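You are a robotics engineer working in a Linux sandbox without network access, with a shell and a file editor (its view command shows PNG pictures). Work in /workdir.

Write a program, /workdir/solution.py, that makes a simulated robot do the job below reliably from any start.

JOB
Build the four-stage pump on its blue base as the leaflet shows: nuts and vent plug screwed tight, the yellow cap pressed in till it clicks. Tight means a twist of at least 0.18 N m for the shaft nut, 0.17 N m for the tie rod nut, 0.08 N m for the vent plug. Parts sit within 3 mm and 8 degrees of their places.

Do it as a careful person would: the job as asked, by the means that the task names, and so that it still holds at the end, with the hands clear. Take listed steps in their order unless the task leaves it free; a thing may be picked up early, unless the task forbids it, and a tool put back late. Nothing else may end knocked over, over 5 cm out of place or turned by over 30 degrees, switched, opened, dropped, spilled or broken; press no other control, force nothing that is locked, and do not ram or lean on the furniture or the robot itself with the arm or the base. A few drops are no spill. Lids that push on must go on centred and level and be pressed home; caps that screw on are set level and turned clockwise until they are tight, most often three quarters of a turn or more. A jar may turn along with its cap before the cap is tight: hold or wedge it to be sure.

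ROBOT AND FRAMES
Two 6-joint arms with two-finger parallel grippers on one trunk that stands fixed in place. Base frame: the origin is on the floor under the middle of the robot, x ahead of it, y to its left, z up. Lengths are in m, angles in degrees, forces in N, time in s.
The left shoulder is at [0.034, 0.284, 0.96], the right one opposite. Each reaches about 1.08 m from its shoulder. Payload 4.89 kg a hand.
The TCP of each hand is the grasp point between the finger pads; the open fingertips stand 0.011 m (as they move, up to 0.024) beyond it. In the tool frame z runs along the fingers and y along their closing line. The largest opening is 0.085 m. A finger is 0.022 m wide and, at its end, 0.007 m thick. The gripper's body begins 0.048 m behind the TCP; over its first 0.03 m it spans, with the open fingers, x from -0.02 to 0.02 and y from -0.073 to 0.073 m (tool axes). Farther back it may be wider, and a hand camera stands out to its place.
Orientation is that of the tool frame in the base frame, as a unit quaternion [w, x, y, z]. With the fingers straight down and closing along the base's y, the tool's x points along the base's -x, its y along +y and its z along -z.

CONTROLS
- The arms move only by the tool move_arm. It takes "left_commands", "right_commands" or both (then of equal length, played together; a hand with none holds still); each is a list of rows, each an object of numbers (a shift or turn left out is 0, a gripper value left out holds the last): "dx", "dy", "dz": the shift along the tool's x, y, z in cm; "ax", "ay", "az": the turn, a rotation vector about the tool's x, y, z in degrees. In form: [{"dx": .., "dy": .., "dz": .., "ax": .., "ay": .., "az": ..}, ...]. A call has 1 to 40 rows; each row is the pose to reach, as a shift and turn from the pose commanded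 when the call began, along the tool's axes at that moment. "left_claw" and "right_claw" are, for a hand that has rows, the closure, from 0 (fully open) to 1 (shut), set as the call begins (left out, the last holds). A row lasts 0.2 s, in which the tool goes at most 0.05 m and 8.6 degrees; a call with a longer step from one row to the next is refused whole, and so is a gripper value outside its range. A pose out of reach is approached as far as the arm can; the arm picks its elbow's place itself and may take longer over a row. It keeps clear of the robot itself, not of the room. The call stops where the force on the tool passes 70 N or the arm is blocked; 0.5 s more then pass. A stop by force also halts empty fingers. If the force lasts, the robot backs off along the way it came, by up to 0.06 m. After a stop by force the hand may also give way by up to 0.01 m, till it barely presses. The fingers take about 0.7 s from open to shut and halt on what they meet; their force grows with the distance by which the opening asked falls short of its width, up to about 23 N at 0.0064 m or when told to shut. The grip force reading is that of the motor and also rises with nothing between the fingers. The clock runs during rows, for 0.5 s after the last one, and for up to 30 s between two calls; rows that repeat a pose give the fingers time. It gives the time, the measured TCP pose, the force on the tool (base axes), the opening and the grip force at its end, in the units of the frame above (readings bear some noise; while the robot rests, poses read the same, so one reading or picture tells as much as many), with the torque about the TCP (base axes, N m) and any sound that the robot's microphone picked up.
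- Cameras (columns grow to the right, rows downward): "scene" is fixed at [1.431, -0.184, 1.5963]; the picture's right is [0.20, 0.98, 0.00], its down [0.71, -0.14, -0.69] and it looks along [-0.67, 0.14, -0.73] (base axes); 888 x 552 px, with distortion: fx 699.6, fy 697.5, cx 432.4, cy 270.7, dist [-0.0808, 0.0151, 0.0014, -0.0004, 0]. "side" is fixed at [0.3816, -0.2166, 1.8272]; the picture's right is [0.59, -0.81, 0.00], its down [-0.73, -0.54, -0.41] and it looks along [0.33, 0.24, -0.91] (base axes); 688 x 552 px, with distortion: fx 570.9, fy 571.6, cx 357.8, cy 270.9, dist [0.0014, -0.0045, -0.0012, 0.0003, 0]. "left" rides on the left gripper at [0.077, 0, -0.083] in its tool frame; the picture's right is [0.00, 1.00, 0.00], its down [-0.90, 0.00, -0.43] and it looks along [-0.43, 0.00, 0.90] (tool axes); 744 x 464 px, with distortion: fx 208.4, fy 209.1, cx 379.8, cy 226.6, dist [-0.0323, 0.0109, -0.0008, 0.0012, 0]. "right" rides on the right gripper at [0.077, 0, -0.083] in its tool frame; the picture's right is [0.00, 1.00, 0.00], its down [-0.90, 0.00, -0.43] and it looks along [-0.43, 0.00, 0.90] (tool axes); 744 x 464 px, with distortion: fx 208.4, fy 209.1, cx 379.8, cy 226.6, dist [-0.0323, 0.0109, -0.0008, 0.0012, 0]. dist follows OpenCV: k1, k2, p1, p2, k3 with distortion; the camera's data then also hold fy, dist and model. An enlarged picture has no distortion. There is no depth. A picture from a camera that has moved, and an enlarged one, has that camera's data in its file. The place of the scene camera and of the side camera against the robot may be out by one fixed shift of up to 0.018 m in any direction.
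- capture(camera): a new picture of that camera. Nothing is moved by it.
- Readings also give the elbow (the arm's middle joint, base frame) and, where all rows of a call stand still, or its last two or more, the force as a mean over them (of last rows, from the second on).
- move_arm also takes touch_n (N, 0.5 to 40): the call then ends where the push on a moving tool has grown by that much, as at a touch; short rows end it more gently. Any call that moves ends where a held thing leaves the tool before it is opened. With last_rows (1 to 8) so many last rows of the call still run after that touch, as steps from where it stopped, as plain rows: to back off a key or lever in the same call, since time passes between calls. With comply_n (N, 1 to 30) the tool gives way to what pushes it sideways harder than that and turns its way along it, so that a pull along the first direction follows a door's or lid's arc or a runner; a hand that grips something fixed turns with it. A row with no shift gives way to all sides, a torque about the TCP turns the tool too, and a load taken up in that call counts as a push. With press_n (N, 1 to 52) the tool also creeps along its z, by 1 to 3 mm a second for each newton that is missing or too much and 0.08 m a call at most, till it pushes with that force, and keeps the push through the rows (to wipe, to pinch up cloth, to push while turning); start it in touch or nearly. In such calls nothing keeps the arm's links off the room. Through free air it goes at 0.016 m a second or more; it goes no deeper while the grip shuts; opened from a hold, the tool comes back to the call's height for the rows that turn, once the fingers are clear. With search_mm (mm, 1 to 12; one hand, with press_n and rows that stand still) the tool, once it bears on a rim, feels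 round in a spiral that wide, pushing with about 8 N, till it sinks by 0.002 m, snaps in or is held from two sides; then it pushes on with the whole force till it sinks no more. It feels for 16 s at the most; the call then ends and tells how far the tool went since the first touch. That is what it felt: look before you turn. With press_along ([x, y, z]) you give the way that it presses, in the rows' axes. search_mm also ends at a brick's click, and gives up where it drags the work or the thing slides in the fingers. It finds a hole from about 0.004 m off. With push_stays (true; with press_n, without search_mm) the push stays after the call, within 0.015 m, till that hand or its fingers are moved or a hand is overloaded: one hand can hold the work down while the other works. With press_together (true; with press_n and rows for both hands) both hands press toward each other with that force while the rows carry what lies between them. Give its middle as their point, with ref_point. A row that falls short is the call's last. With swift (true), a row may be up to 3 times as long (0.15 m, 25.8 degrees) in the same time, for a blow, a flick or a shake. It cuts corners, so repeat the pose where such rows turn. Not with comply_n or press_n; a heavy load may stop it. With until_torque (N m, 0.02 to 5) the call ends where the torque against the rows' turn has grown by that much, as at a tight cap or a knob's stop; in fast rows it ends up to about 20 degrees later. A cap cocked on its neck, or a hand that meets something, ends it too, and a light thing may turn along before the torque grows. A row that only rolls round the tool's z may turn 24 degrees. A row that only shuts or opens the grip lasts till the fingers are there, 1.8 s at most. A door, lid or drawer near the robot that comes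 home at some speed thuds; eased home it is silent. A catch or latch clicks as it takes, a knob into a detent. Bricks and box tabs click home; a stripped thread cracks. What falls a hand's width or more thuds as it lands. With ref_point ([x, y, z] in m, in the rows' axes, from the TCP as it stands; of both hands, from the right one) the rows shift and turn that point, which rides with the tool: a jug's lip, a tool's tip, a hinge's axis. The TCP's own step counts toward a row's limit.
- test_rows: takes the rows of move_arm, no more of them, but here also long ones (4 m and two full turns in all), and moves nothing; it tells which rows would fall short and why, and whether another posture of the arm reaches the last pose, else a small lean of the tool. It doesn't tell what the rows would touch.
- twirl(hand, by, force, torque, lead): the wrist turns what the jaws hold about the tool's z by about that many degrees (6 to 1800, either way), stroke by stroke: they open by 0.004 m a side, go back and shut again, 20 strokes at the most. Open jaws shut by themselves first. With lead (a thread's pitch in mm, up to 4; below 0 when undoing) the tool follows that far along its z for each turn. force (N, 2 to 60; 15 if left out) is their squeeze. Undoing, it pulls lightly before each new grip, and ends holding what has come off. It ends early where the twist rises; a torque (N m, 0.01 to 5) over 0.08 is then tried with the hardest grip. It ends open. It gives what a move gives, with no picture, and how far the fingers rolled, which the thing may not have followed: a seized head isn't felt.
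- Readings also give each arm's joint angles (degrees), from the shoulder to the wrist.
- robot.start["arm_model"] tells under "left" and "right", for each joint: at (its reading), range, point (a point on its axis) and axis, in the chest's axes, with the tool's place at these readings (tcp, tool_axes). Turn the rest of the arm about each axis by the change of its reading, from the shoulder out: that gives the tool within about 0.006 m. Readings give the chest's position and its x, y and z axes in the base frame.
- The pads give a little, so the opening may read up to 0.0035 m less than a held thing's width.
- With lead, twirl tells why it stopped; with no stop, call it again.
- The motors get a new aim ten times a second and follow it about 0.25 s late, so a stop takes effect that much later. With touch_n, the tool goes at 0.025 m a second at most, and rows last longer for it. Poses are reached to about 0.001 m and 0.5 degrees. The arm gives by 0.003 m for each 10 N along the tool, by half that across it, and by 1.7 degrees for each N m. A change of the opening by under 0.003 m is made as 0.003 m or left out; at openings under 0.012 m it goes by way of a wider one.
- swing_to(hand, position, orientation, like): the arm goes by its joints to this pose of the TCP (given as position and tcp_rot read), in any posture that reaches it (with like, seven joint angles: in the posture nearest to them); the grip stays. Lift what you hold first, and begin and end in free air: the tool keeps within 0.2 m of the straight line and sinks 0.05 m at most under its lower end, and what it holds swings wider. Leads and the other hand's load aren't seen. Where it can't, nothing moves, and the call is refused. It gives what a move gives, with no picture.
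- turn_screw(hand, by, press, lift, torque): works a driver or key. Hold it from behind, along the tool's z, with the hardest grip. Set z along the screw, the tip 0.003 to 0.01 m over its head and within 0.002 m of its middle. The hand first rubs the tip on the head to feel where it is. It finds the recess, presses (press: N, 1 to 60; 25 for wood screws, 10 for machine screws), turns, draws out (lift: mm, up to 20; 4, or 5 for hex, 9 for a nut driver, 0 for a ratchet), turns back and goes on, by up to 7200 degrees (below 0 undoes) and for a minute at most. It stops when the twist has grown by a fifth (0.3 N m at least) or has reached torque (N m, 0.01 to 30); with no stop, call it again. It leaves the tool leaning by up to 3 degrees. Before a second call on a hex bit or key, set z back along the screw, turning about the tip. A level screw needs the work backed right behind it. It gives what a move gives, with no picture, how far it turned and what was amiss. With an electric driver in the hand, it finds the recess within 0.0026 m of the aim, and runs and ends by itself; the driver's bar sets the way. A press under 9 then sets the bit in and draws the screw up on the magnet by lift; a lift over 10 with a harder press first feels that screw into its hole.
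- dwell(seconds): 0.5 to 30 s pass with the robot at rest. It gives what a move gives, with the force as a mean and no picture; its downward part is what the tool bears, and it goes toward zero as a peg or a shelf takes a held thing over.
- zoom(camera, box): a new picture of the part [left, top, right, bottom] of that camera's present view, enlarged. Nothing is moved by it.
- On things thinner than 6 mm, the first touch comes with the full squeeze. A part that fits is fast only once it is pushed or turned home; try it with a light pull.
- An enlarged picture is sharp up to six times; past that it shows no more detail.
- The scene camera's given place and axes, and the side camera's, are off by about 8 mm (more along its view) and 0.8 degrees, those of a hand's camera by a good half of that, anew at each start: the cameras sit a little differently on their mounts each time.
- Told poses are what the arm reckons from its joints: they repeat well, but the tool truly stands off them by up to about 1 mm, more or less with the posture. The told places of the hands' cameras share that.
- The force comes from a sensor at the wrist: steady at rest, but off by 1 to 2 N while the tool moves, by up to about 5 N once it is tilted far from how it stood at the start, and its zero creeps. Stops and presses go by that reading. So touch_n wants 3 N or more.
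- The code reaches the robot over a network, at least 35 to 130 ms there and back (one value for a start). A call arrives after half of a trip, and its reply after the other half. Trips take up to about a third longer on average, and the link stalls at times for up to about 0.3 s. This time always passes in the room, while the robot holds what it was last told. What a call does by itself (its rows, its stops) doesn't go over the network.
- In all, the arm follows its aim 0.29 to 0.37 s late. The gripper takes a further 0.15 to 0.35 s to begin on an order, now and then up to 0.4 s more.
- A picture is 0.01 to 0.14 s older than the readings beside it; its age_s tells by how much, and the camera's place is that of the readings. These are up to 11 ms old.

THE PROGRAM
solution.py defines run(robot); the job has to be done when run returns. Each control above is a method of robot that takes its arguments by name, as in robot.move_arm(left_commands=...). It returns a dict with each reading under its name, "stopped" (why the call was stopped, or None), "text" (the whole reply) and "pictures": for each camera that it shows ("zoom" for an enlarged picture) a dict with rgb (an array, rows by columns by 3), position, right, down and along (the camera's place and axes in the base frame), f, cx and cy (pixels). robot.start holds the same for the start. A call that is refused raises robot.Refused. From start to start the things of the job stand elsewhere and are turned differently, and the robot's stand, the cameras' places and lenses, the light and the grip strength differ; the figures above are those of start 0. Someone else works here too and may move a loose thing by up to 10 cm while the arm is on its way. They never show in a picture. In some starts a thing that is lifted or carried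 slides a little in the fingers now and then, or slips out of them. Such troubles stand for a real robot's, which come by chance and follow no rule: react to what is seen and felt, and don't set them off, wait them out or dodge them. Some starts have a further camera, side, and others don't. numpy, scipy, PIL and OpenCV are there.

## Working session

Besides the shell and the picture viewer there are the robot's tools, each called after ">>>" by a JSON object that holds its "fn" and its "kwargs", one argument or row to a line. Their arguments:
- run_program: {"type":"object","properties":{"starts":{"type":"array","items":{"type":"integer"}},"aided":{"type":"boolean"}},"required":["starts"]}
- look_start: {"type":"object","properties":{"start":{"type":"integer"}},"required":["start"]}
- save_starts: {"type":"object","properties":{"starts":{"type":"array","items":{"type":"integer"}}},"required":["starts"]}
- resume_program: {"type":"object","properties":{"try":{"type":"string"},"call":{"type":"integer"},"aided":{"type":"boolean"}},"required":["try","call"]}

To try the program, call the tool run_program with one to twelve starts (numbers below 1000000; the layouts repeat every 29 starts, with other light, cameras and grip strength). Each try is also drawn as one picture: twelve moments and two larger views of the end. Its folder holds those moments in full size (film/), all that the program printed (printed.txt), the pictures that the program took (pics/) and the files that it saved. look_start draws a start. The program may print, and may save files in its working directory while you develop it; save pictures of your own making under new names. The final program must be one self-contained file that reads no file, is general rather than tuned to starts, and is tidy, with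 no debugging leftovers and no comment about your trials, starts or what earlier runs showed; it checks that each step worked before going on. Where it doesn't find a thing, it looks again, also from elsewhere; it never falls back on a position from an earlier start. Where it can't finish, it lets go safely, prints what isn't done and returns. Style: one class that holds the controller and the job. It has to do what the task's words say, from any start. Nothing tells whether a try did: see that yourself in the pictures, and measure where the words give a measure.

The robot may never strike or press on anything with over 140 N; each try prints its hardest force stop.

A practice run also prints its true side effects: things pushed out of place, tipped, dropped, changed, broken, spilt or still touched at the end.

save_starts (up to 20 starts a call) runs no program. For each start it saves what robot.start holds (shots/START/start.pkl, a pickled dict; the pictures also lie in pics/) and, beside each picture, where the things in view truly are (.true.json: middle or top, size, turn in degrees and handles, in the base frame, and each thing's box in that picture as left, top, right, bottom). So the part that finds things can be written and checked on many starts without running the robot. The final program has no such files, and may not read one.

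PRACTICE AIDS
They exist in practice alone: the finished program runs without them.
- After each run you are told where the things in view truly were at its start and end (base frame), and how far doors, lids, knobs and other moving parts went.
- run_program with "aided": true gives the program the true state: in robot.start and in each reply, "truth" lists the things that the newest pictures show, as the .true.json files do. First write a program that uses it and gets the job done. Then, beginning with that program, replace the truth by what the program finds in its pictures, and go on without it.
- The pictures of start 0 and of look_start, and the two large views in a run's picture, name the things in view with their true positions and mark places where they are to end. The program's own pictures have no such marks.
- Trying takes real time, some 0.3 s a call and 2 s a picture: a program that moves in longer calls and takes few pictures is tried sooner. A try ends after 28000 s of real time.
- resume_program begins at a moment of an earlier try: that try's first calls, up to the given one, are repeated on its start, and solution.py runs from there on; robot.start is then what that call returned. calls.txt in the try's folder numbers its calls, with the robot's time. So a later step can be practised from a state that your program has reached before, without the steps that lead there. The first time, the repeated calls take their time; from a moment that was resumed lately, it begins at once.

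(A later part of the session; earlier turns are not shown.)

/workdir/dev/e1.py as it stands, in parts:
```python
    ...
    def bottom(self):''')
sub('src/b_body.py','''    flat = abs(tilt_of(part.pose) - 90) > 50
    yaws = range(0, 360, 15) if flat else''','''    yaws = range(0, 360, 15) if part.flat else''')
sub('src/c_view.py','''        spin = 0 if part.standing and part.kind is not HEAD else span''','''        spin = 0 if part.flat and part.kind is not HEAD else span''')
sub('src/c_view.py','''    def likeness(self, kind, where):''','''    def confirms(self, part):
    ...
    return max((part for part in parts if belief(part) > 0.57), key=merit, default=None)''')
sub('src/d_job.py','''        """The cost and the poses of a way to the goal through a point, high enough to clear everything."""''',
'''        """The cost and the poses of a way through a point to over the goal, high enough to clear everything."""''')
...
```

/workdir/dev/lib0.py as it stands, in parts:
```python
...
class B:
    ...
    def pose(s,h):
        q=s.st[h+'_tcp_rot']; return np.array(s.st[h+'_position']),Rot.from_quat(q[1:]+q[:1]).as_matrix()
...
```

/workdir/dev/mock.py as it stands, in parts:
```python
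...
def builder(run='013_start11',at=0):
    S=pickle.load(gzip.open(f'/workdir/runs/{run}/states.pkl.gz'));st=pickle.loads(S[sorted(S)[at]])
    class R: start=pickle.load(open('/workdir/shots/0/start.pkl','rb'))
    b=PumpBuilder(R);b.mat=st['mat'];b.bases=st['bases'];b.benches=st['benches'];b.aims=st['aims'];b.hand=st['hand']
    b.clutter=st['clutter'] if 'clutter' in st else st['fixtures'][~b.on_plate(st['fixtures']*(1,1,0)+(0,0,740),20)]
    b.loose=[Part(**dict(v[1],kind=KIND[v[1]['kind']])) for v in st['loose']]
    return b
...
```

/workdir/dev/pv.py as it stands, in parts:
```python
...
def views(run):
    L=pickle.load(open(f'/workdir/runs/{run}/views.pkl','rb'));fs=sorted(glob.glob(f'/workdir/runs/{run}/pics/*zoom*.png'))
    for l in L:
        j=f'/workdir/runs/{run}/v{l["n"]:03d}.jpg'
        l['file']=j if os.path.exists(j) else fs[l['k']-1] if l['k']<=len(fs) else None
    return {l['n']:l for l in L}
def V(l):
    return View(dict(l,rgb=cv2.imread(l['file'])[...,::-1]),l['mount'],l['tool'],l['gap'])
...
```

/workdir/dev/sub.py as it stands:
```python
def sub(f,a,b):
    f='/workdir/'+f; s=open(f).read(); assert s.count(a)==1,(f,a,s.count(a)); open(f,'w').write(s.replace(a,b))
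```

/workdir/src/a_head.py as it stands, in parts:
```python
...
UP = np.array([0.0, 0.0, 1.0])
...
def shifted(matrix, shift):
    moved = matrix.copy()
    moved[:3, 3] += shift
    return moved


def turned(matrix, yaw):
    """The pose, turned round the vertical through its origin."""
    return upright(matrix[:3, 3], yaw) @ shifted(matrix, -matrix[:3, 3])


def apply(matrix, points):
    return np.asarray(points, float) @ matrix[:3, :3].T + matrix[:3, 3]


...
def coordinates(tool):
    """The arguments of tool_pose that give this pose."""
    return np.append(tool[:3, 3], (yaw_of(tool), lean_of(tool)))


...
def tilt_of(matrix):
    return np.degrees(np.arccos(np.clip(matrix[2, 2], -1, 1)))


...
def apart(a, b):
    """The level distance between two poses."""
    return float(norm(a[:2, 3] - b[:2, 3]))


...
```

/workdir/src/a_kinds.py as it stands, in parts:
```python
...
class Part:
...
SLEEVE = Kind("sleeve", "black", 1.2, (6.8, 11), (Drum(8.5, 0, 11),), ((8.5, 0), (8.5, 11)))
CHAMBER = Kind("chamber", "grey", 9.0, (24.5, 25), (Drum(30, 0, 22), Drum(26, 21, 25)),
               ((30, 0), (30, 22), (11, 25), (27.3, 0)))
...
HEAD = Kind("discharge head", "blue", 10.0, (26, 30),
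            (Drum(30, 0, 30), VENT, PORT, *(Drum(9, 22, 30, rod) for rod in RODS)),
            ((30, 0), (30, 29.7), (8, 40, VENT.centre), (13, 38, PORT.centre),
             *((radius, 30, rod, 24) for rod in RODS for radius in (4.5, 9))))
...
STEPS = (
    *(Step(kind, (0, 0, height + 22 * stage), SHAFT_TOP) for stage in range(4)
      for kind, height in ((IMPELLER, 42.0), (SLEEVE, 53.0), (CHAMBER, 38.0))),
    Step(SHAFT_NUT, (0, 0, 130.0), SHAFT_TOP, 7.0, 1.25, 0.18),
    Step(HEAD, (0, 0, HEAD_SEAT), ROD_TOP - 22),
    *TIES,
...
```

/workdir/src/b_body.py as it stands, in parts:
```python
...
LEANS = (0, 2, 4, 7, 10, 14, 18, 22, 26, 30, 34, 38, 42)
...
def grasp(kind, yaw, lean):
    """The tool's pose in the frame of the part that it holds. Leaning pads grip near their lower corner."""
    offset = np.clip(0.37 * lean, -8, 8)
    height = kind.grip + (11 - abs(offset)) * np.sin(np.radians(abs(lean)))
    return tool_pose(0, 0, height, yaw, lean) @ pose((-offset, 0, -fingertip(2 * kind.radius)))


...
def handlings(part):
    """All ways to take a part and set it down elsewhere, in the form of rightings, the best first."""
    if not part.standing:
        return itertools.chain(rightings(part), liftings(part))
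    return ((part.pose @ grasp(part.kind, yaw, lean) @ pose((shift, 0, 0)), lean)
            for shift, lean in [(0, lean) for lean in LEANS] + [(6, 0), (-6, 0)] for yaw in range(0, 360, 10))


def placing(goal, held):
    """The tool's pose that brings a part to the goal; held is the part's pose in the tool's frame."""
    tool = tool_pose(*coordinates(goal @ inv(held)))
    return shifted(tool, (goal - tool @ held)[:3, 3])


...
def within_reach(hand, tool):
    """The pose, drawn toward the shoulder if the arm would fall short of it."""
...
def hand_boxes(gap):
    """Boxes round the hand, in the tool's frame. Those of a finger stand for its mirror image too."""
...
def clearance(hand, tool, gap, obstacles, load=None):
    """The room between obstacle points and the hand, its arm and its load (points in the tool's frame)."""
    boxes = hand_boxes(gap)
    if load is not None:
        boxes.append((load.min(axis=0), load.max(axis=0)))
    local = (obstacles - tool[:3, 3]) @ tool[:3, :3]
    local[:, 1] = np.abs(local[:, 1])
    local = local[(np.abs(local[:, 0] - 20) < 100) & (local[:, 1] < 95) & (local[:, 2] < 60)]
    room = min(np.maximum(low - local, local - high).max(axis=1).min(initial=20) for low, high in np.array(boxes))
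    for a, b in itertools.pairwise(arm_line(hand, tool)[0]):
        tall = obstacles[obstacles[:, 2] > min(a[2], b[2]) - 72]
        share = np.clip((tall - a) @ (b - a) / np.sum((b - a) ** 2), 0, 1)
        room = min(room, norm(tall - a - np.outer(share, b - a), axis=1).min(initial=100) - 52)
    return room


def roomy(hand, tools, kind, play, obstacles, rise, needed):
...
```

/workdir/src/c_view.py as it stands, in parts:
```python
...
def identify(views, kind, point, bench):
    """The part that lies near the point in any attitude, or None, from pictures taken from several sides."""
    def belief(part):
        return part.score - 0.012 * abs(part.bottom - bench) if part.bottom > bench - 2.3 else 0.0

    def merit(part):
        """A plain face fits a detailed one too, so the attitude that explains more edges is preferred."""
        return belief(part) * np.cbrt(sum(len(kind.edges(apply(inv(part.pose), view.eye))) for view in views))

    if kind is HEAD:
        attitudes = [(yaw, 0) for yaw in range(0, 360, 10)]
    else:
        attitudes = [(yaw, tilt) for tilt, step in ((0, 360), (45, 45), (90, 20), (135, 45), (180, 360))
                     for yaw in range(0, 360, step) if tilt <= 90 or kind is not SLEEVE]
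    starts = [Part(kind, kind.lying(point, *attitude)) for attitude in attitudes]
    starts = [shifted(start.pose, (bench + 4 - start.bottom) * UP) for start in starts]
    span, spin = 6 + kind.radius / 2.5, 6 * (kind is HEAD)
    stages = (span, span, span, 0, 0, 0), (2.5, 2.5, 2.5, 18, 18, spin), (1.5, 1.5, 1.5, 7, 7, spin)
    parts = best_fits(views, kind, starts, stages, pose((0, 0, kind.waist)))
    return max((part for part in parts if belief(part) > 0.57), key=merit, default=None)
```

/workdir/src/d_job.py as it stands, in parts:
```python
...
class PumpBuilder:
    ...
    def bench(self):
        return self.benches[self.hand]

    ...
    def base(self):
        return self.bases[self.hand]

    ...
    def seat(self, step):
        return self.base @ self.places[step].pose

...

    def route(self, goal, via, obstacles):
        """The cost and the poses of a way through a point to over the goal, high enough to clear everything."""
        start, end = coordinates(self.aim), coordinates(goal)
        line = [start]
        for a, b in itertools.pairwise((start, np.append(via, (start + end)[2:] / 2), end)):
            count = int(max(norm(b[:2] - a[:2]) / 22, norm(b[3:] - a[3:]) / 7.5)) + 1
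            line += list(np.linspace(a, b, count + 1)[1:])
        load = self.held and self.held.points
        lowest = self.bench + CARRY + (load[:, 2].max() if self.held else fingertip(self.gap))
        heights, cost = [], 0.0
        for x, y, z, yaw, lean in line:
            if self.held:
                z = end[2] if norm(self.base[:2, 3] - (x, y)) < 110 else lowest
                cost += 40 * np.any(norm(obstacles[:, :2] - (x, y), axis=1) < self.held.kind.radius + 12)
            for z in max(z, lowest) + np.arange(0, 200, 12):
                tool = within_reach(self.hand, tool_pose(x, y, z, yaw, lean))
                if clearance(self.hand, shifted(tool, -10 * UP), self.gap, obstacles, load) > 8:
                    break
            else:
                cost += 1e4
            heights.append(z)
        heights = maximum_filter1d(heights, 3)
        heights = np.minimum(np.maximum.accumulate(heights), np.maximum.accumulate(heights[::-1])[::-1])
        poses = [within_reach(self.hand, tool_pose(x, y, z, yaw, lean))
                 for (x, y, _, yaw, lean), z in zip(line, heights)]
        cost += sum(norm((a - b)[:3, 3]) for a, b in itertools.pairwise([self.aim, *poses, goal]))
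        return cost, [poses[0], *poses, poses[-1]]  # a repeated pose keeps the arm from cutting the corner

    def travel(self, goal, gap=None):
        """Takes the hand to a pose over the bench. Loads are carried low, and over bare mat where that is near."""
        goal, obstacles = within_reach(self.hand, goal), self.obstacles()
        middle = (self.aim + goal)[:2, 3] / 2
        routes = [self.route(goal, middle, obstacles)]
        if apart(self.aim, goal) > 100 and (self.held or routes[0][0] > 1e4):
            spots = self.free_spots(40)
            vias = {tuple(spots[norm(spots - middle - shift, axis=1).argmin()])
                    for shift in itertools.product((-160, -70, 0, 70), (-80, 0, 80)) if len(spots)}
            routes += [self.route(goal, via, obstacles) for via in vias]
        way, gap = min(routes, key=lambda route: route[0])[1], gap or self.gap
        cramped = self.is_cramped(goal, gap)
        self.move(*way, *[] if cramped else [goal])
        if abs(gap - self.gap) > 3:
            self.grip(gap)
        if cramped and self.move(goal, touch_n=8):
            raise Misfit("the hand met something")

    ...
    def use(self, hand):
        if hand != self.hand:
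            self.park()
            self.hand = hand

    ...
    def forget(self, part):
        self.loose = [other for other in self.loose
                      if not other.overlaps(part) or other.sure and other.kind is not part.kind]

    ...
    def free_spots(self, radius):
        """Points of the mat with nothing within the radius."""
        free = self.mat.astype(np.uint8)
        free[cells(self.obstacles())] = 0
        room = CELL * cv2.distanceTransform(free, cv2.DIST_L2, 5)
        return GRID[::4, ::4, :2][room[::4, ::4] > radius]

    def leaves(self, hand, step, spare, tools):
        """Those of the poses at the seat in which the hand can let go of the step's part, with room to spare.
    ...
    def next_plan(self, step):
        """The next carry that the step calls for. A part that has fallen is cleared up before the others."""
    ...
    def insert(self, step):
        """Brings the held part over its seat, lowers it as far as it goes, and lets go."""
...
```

View /tmp/m.png

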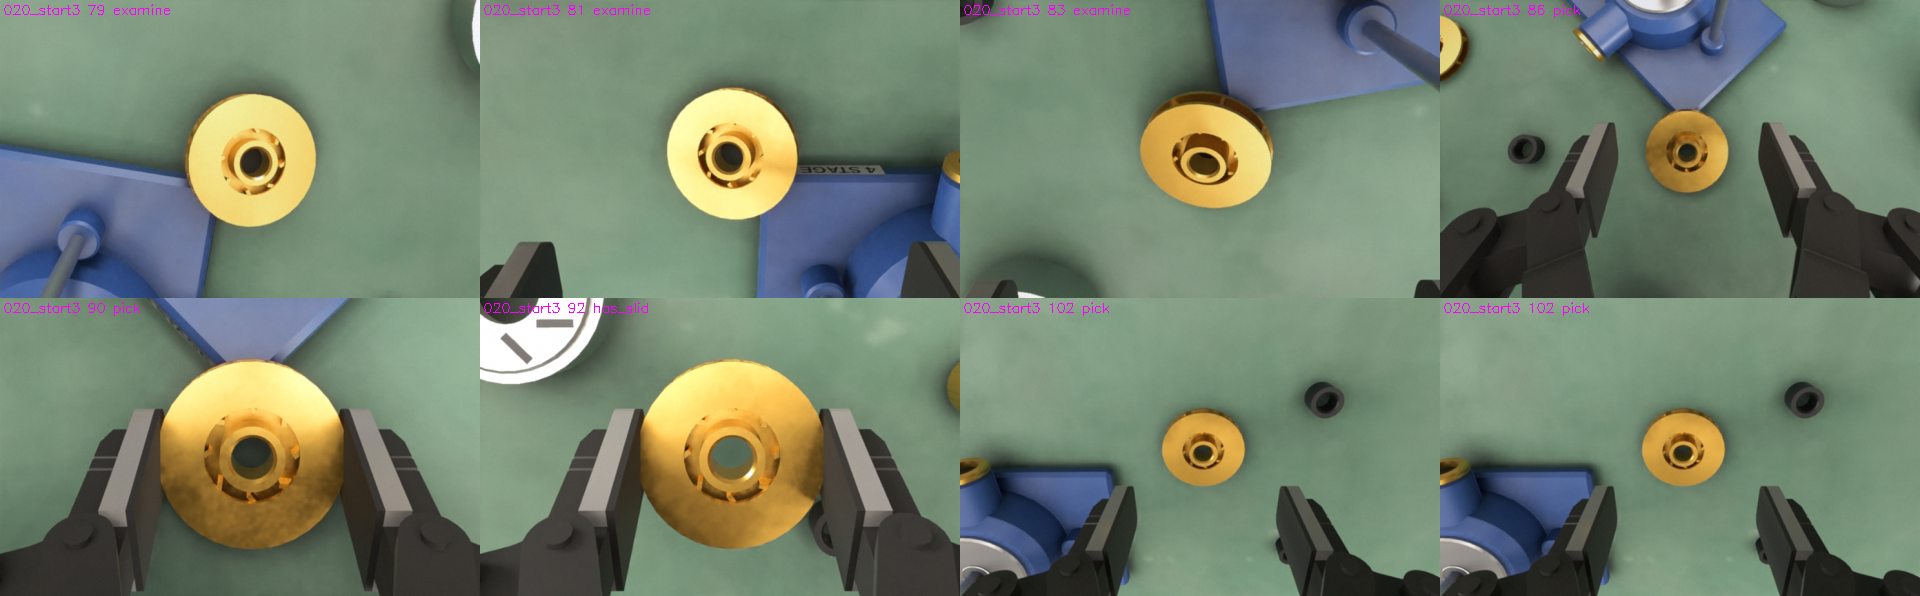

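```bash
cd /workdir/dev; cat > e2.py <<'E'
from sub import sub
sub('src/b_body.py','''    """The room between obstacle points and the hand, its arm and its load (points in the tool's frame)."""
    boxes = hand_boxes(gap)
    if load is not None:
        boxes.append((load.min(axis=0), load.max(axis=0)))
''','''    """The room between obstacle points and the hand, its arm and its load (points in the tool's frame)."""
''')
sub('src/b_body.py','''    room = min(np.maximum(low - local, local - high).max(axis=1).min(initial=20) for low, high in np.array(boxes))
''','''    room = min(np.maximum(low - local, local - high).max(axis=1).min(initial=20)
               for low, high in np.array(hand_boxes(gap)))
    if load is not None:
        load = apply(tool, load)
        middle = load[:, :2].mean(axis=0)
        beside = norm(obstacles[:, :2] - middle, axis=1) - norm(load[:, :2] - middle, axis=1).max()
        room = min(room, np.maximum(beside, load[:, 2].min() - obstacles[:, 2]).min())
''')
sub('src/b_body.py','''    return ((part.pose @ grasp(part.kind, yaw, lean) @ pose((shift, 0, 0)), lean)
            for shift, lean in [(0, lean) for lean in LEANS] + [(6, 0), (-6, 0)] for yaw in range(0, 360, 10))
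''','''    holds = [(0, lean) for lean in LEANS] + [(shift, lean) for lean in (0, -10, -20, -30, -40) for shift in (0, 5, -5)]
    return ((part.pose @ grasp(part.kind, yaw, lean) @ pose((shift, 0, 0)), lean)
            for shift, lean in holds for yaw in range(0, 360, 10))
''')
sub('src/d_job.py','''    def route(self, goal, via, obstacles):
        """The cost and the poses of a way through a point to over the goal, high enough to clear everything."""
        start, end = coordinates(self.aim), coordinates(goal)
        line = [start]
        for a, b in itertools.pairwise((start, np.append(via, (start + end)[2:] / 2), end)):
''','''    def route(self, goal, vias, obstacles):
        """The cost and the poses of a way through some points to over the goal, high enough to clear everything."""
        start, end = coordinates(self.aim), coordinates(goal)
        line = [start]
        for a, b in itertools.pairwise((start, *(np.append(via, end[2:]) for via in vias), end)):
''')
sub('src/d_job.py','''        """Takes the hand to a pose over the bench. Loads are carried low, and over bare mat where that is near."""
        goal, obstacles = within_reach(self.hand, goal), self.obstacles()
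        middle = (self.aim + goal)[:2, 3] / 2
        routes = [self.route(goal, middle, obstacles)]
        if apart(self.aim, goal) > 100 and (self.held or routes[0][0] > 1e4):
            spots = self.free_spots(40)
            vias = {tuple(spots[norm(spots - middle - shift, axis=1).argmin()])
                    for shift in itertools.product((-160, -70, 0, 70), (-80, 0, 80)) if len(spots)}
            routes += [self.route(goal, via, obstacles) for via in vias]
''','''        """Takes the hand to a pose over the bench. Loads are carried low, over bare mat where that is near,
        and onto the pump from the front, between the tie rods."""
        goal, obstacles = within_reach(self.hand, goal), self.obstacles()
        gate = [goal[:2, 3] - (110, 0)] if self.held and apart(goal, self.base) < 70 < apart(self.aim, self.base) else []
        routes = [self.route(goal, gate, obstacles)]
        if apart(self.aim, goal) > 60 and (self.held or routes[0][0] > 1e4):
            spots, middle = self.free_spots(40), (self.aim + goal)[:2, 3] / 2
            vias = {tuple(spots[norm(spots - middle - shift, axis=1).argmin()])
                    for shift in itertools.product((-160, -70, 0, 70), (-80, 0, 80)) if len(spots)}
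            routes += [self.route(goal, [via, *gate], obstacles) for via in vias]
''')
sub('src/c_view.py','''        attitudes = [(yaw, tilt) for tilt, step in ((0, 360), (45, 45), (90, 20), (135, 45), (180, 360))
                     for yaw in range(0, 360, step) if tilt <= 90 or kind is not SLEEVE]
''','''        tilts = np.linspace(0, 180, 9 if kind.radius > 20 else 5)
        attitudes = [(yaw, tilt) for tilt in tilts if tilt <= 90 or kind is not SLEEVE
                     for yaw in np.linspace(0, 360, 1 + int(18 * np.sin(np.radians(tilt))), endpoint=False)]
''')
E
python3 e2.py; cat > t3.py <<'E'
from mock import *
import matplotlib; matplotlib.use('Agg')
E
cat > t3.py <<'E'
from mock import *
im=np.full((700,1500,3),255,np.uint8)
for j,run in enumerate(sys.argv[1:]):
    b=builder(run);o=[]
    def px(p): return (int(250+500*j+(b.base[1,3]-p[1])*0.5),int(300+(b.base[0,3]-p[0])*1.0*0.5))
    for p in b.obstacles()[::5]: cv2.circle(im,px(p),1,(180,180,180),-1)
    b.readings['left_finger_gap']=b.readings['right_finger_gap']=0.05
    for step in STEPS:
        for _ in range(3):
            for p in b.loose: p.sure=p.score>.65
            plan=b.next_plan(step)
            if plan.goal is None: break
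            b.hand=plan.hand;b.forget(plan.part);b.loose.append(Part(step.kind,plan.goal))
        b.hand=plan.hand;b.forget(plan.part);b.held=Part(step.kind,inv(plan.take)@plan.part.pose);b.aims[b.hand]=plan.take
        b.readings[b.hand+'_finger_gap']=step.kind.radius/500
        L=b.leaves(b.hand,step,0,[placing(turned(b.seat(step),y),b.held.pose) for y in range(0,360,360 if step.kind is HEAD else 10)])[0]
        W=[];b.move=lambda *g,**k:W.extend(g);t=time.time()
        b.travel(shifted(L,((b.seat(step)-L@b.held.pose)[2,3]+step.entry+18-step.seat[2])*UP))
        z=[(w@b.held.pose)[2,3]-b.bench for w in W];o.append(f'{step.kind.name[:3]} n{len(W)} z{max(z):.0f} hi{sum(x>100 for x in z)} {time.time()-t:.0f}s')
        for a,c,h in zip(W,W[1:],z[1:]): cv2.line(im,px(a[:3,3]),px(c[:3,3]),(0,0,255) if h>180 else (255,0,0) if h>100 else (0,150,0),1)
        b.held=None;b.fitted.append(b.places[step])
    print(run,' | '.join(o))
cv2.imwrite('/tmp/m.png',im[150:500])
E
python3 t3.py 017_start9 017_start47 017_start14; python3 - <<'E'
import sys;sys.path.insert(0,'/workdir/dev')
from pv import *
for run,ns in (('020_start8',(255,257,259)),('016_start1',(98,100)),('016_start8',(167,169))):
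    L=views(run);ls=[L[n] for n in ns];vs=[V(l) for l in ls];l=ls[-1];t=time.time()
    p=identify(vs,CHAMBER,apply(l['base'],(0,0,119)),l['bench']+82)
    print(run,p and (round(p.score,2),round(tilt_of(p.pose)),round(p.bottom-l['bench']),p.middle.round()),time.time()-t)
E
```

```text
017_start9 imp n22 z174 hi9 0s | sle n20 z174 hi16 0s | cha n20 z186 hi12 0s | imp n34 z174 hi9 0s | sle n29 z174 hi29 0s | cha n19 z186 hi12 0s | imp n25 z174 hi14 0s | sle n24 z174 hi24 0s | cha n33 z174 hi10 0s | imp n25 z174 hi9 0s | sle n23 z174 hi16 0s | cha n32 z174 hi10 0s | sha n19 z174 hi9 0s | dis n40 z194 hi9 1s | tie n14 z204 hi9 0s | tie n23 z204 hi9 0s | ven n24 z196 hi8 0s | cap n22 z206 hi11 0s
017_start47 imp n28 z174 hi9 0s | sle n25 z174 hi9 0s | cha n21 z186 hi12 0s | imp n17 z174 hi11 0s | sle n28 z174 hi12 0s | cha n18 z186 hi12 0s | imp n25 z174 hi13 0s | sle n30 z174 hi15 0s | cha n24 z174 hi9 0s | imp n25 z174 hi9 0s | sle n32 z174 hi14 0s | cha n19 z174 hi13 0s | sha n24 z174 hi12 0s | dis n31 z194 hi13 1s | tie n20 z204 hi9 0s | tie n13 z204 hi9 0s | ven n21 z196 hi8 0s | cap n18 z206 hi13 0s
017_start14 imp n23 z174 hi11 0s | sle n24 z174 hi9 0s | cha n27 z186 hi9 0s | imp n21 z174 hi13 0s | sle n21 z174 hi13 0s | cha n18 z186 hi9 0s | imp n32 z174 hi12 0s | sle n31 z174 hi14 0s | cha n26 z174 hi11 0s | imp n19 z174 hi9 0s | sle n30 z174 hi9 0s | cha n37 z174 hi15 0s | sha n27 z174 hi13 0s | dis n37 z194 hi9 1s | tie n21 z204 hi17 0s | tie n21 z204 hi9 0s | ven n19 z196 hi8 0s | cap n20 z206 hi13 0s
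020_start8 (0.86, 68, 86, array([832.,  46., 857.])) 7.073201656341553
016_start1 (0.9, 68, 86, array([834.,  -5., 857.])) 4.338311195373535
016_start8 (0.85, 69, 85, array([834.,  44., 857.])) 4.4103477001190186
```

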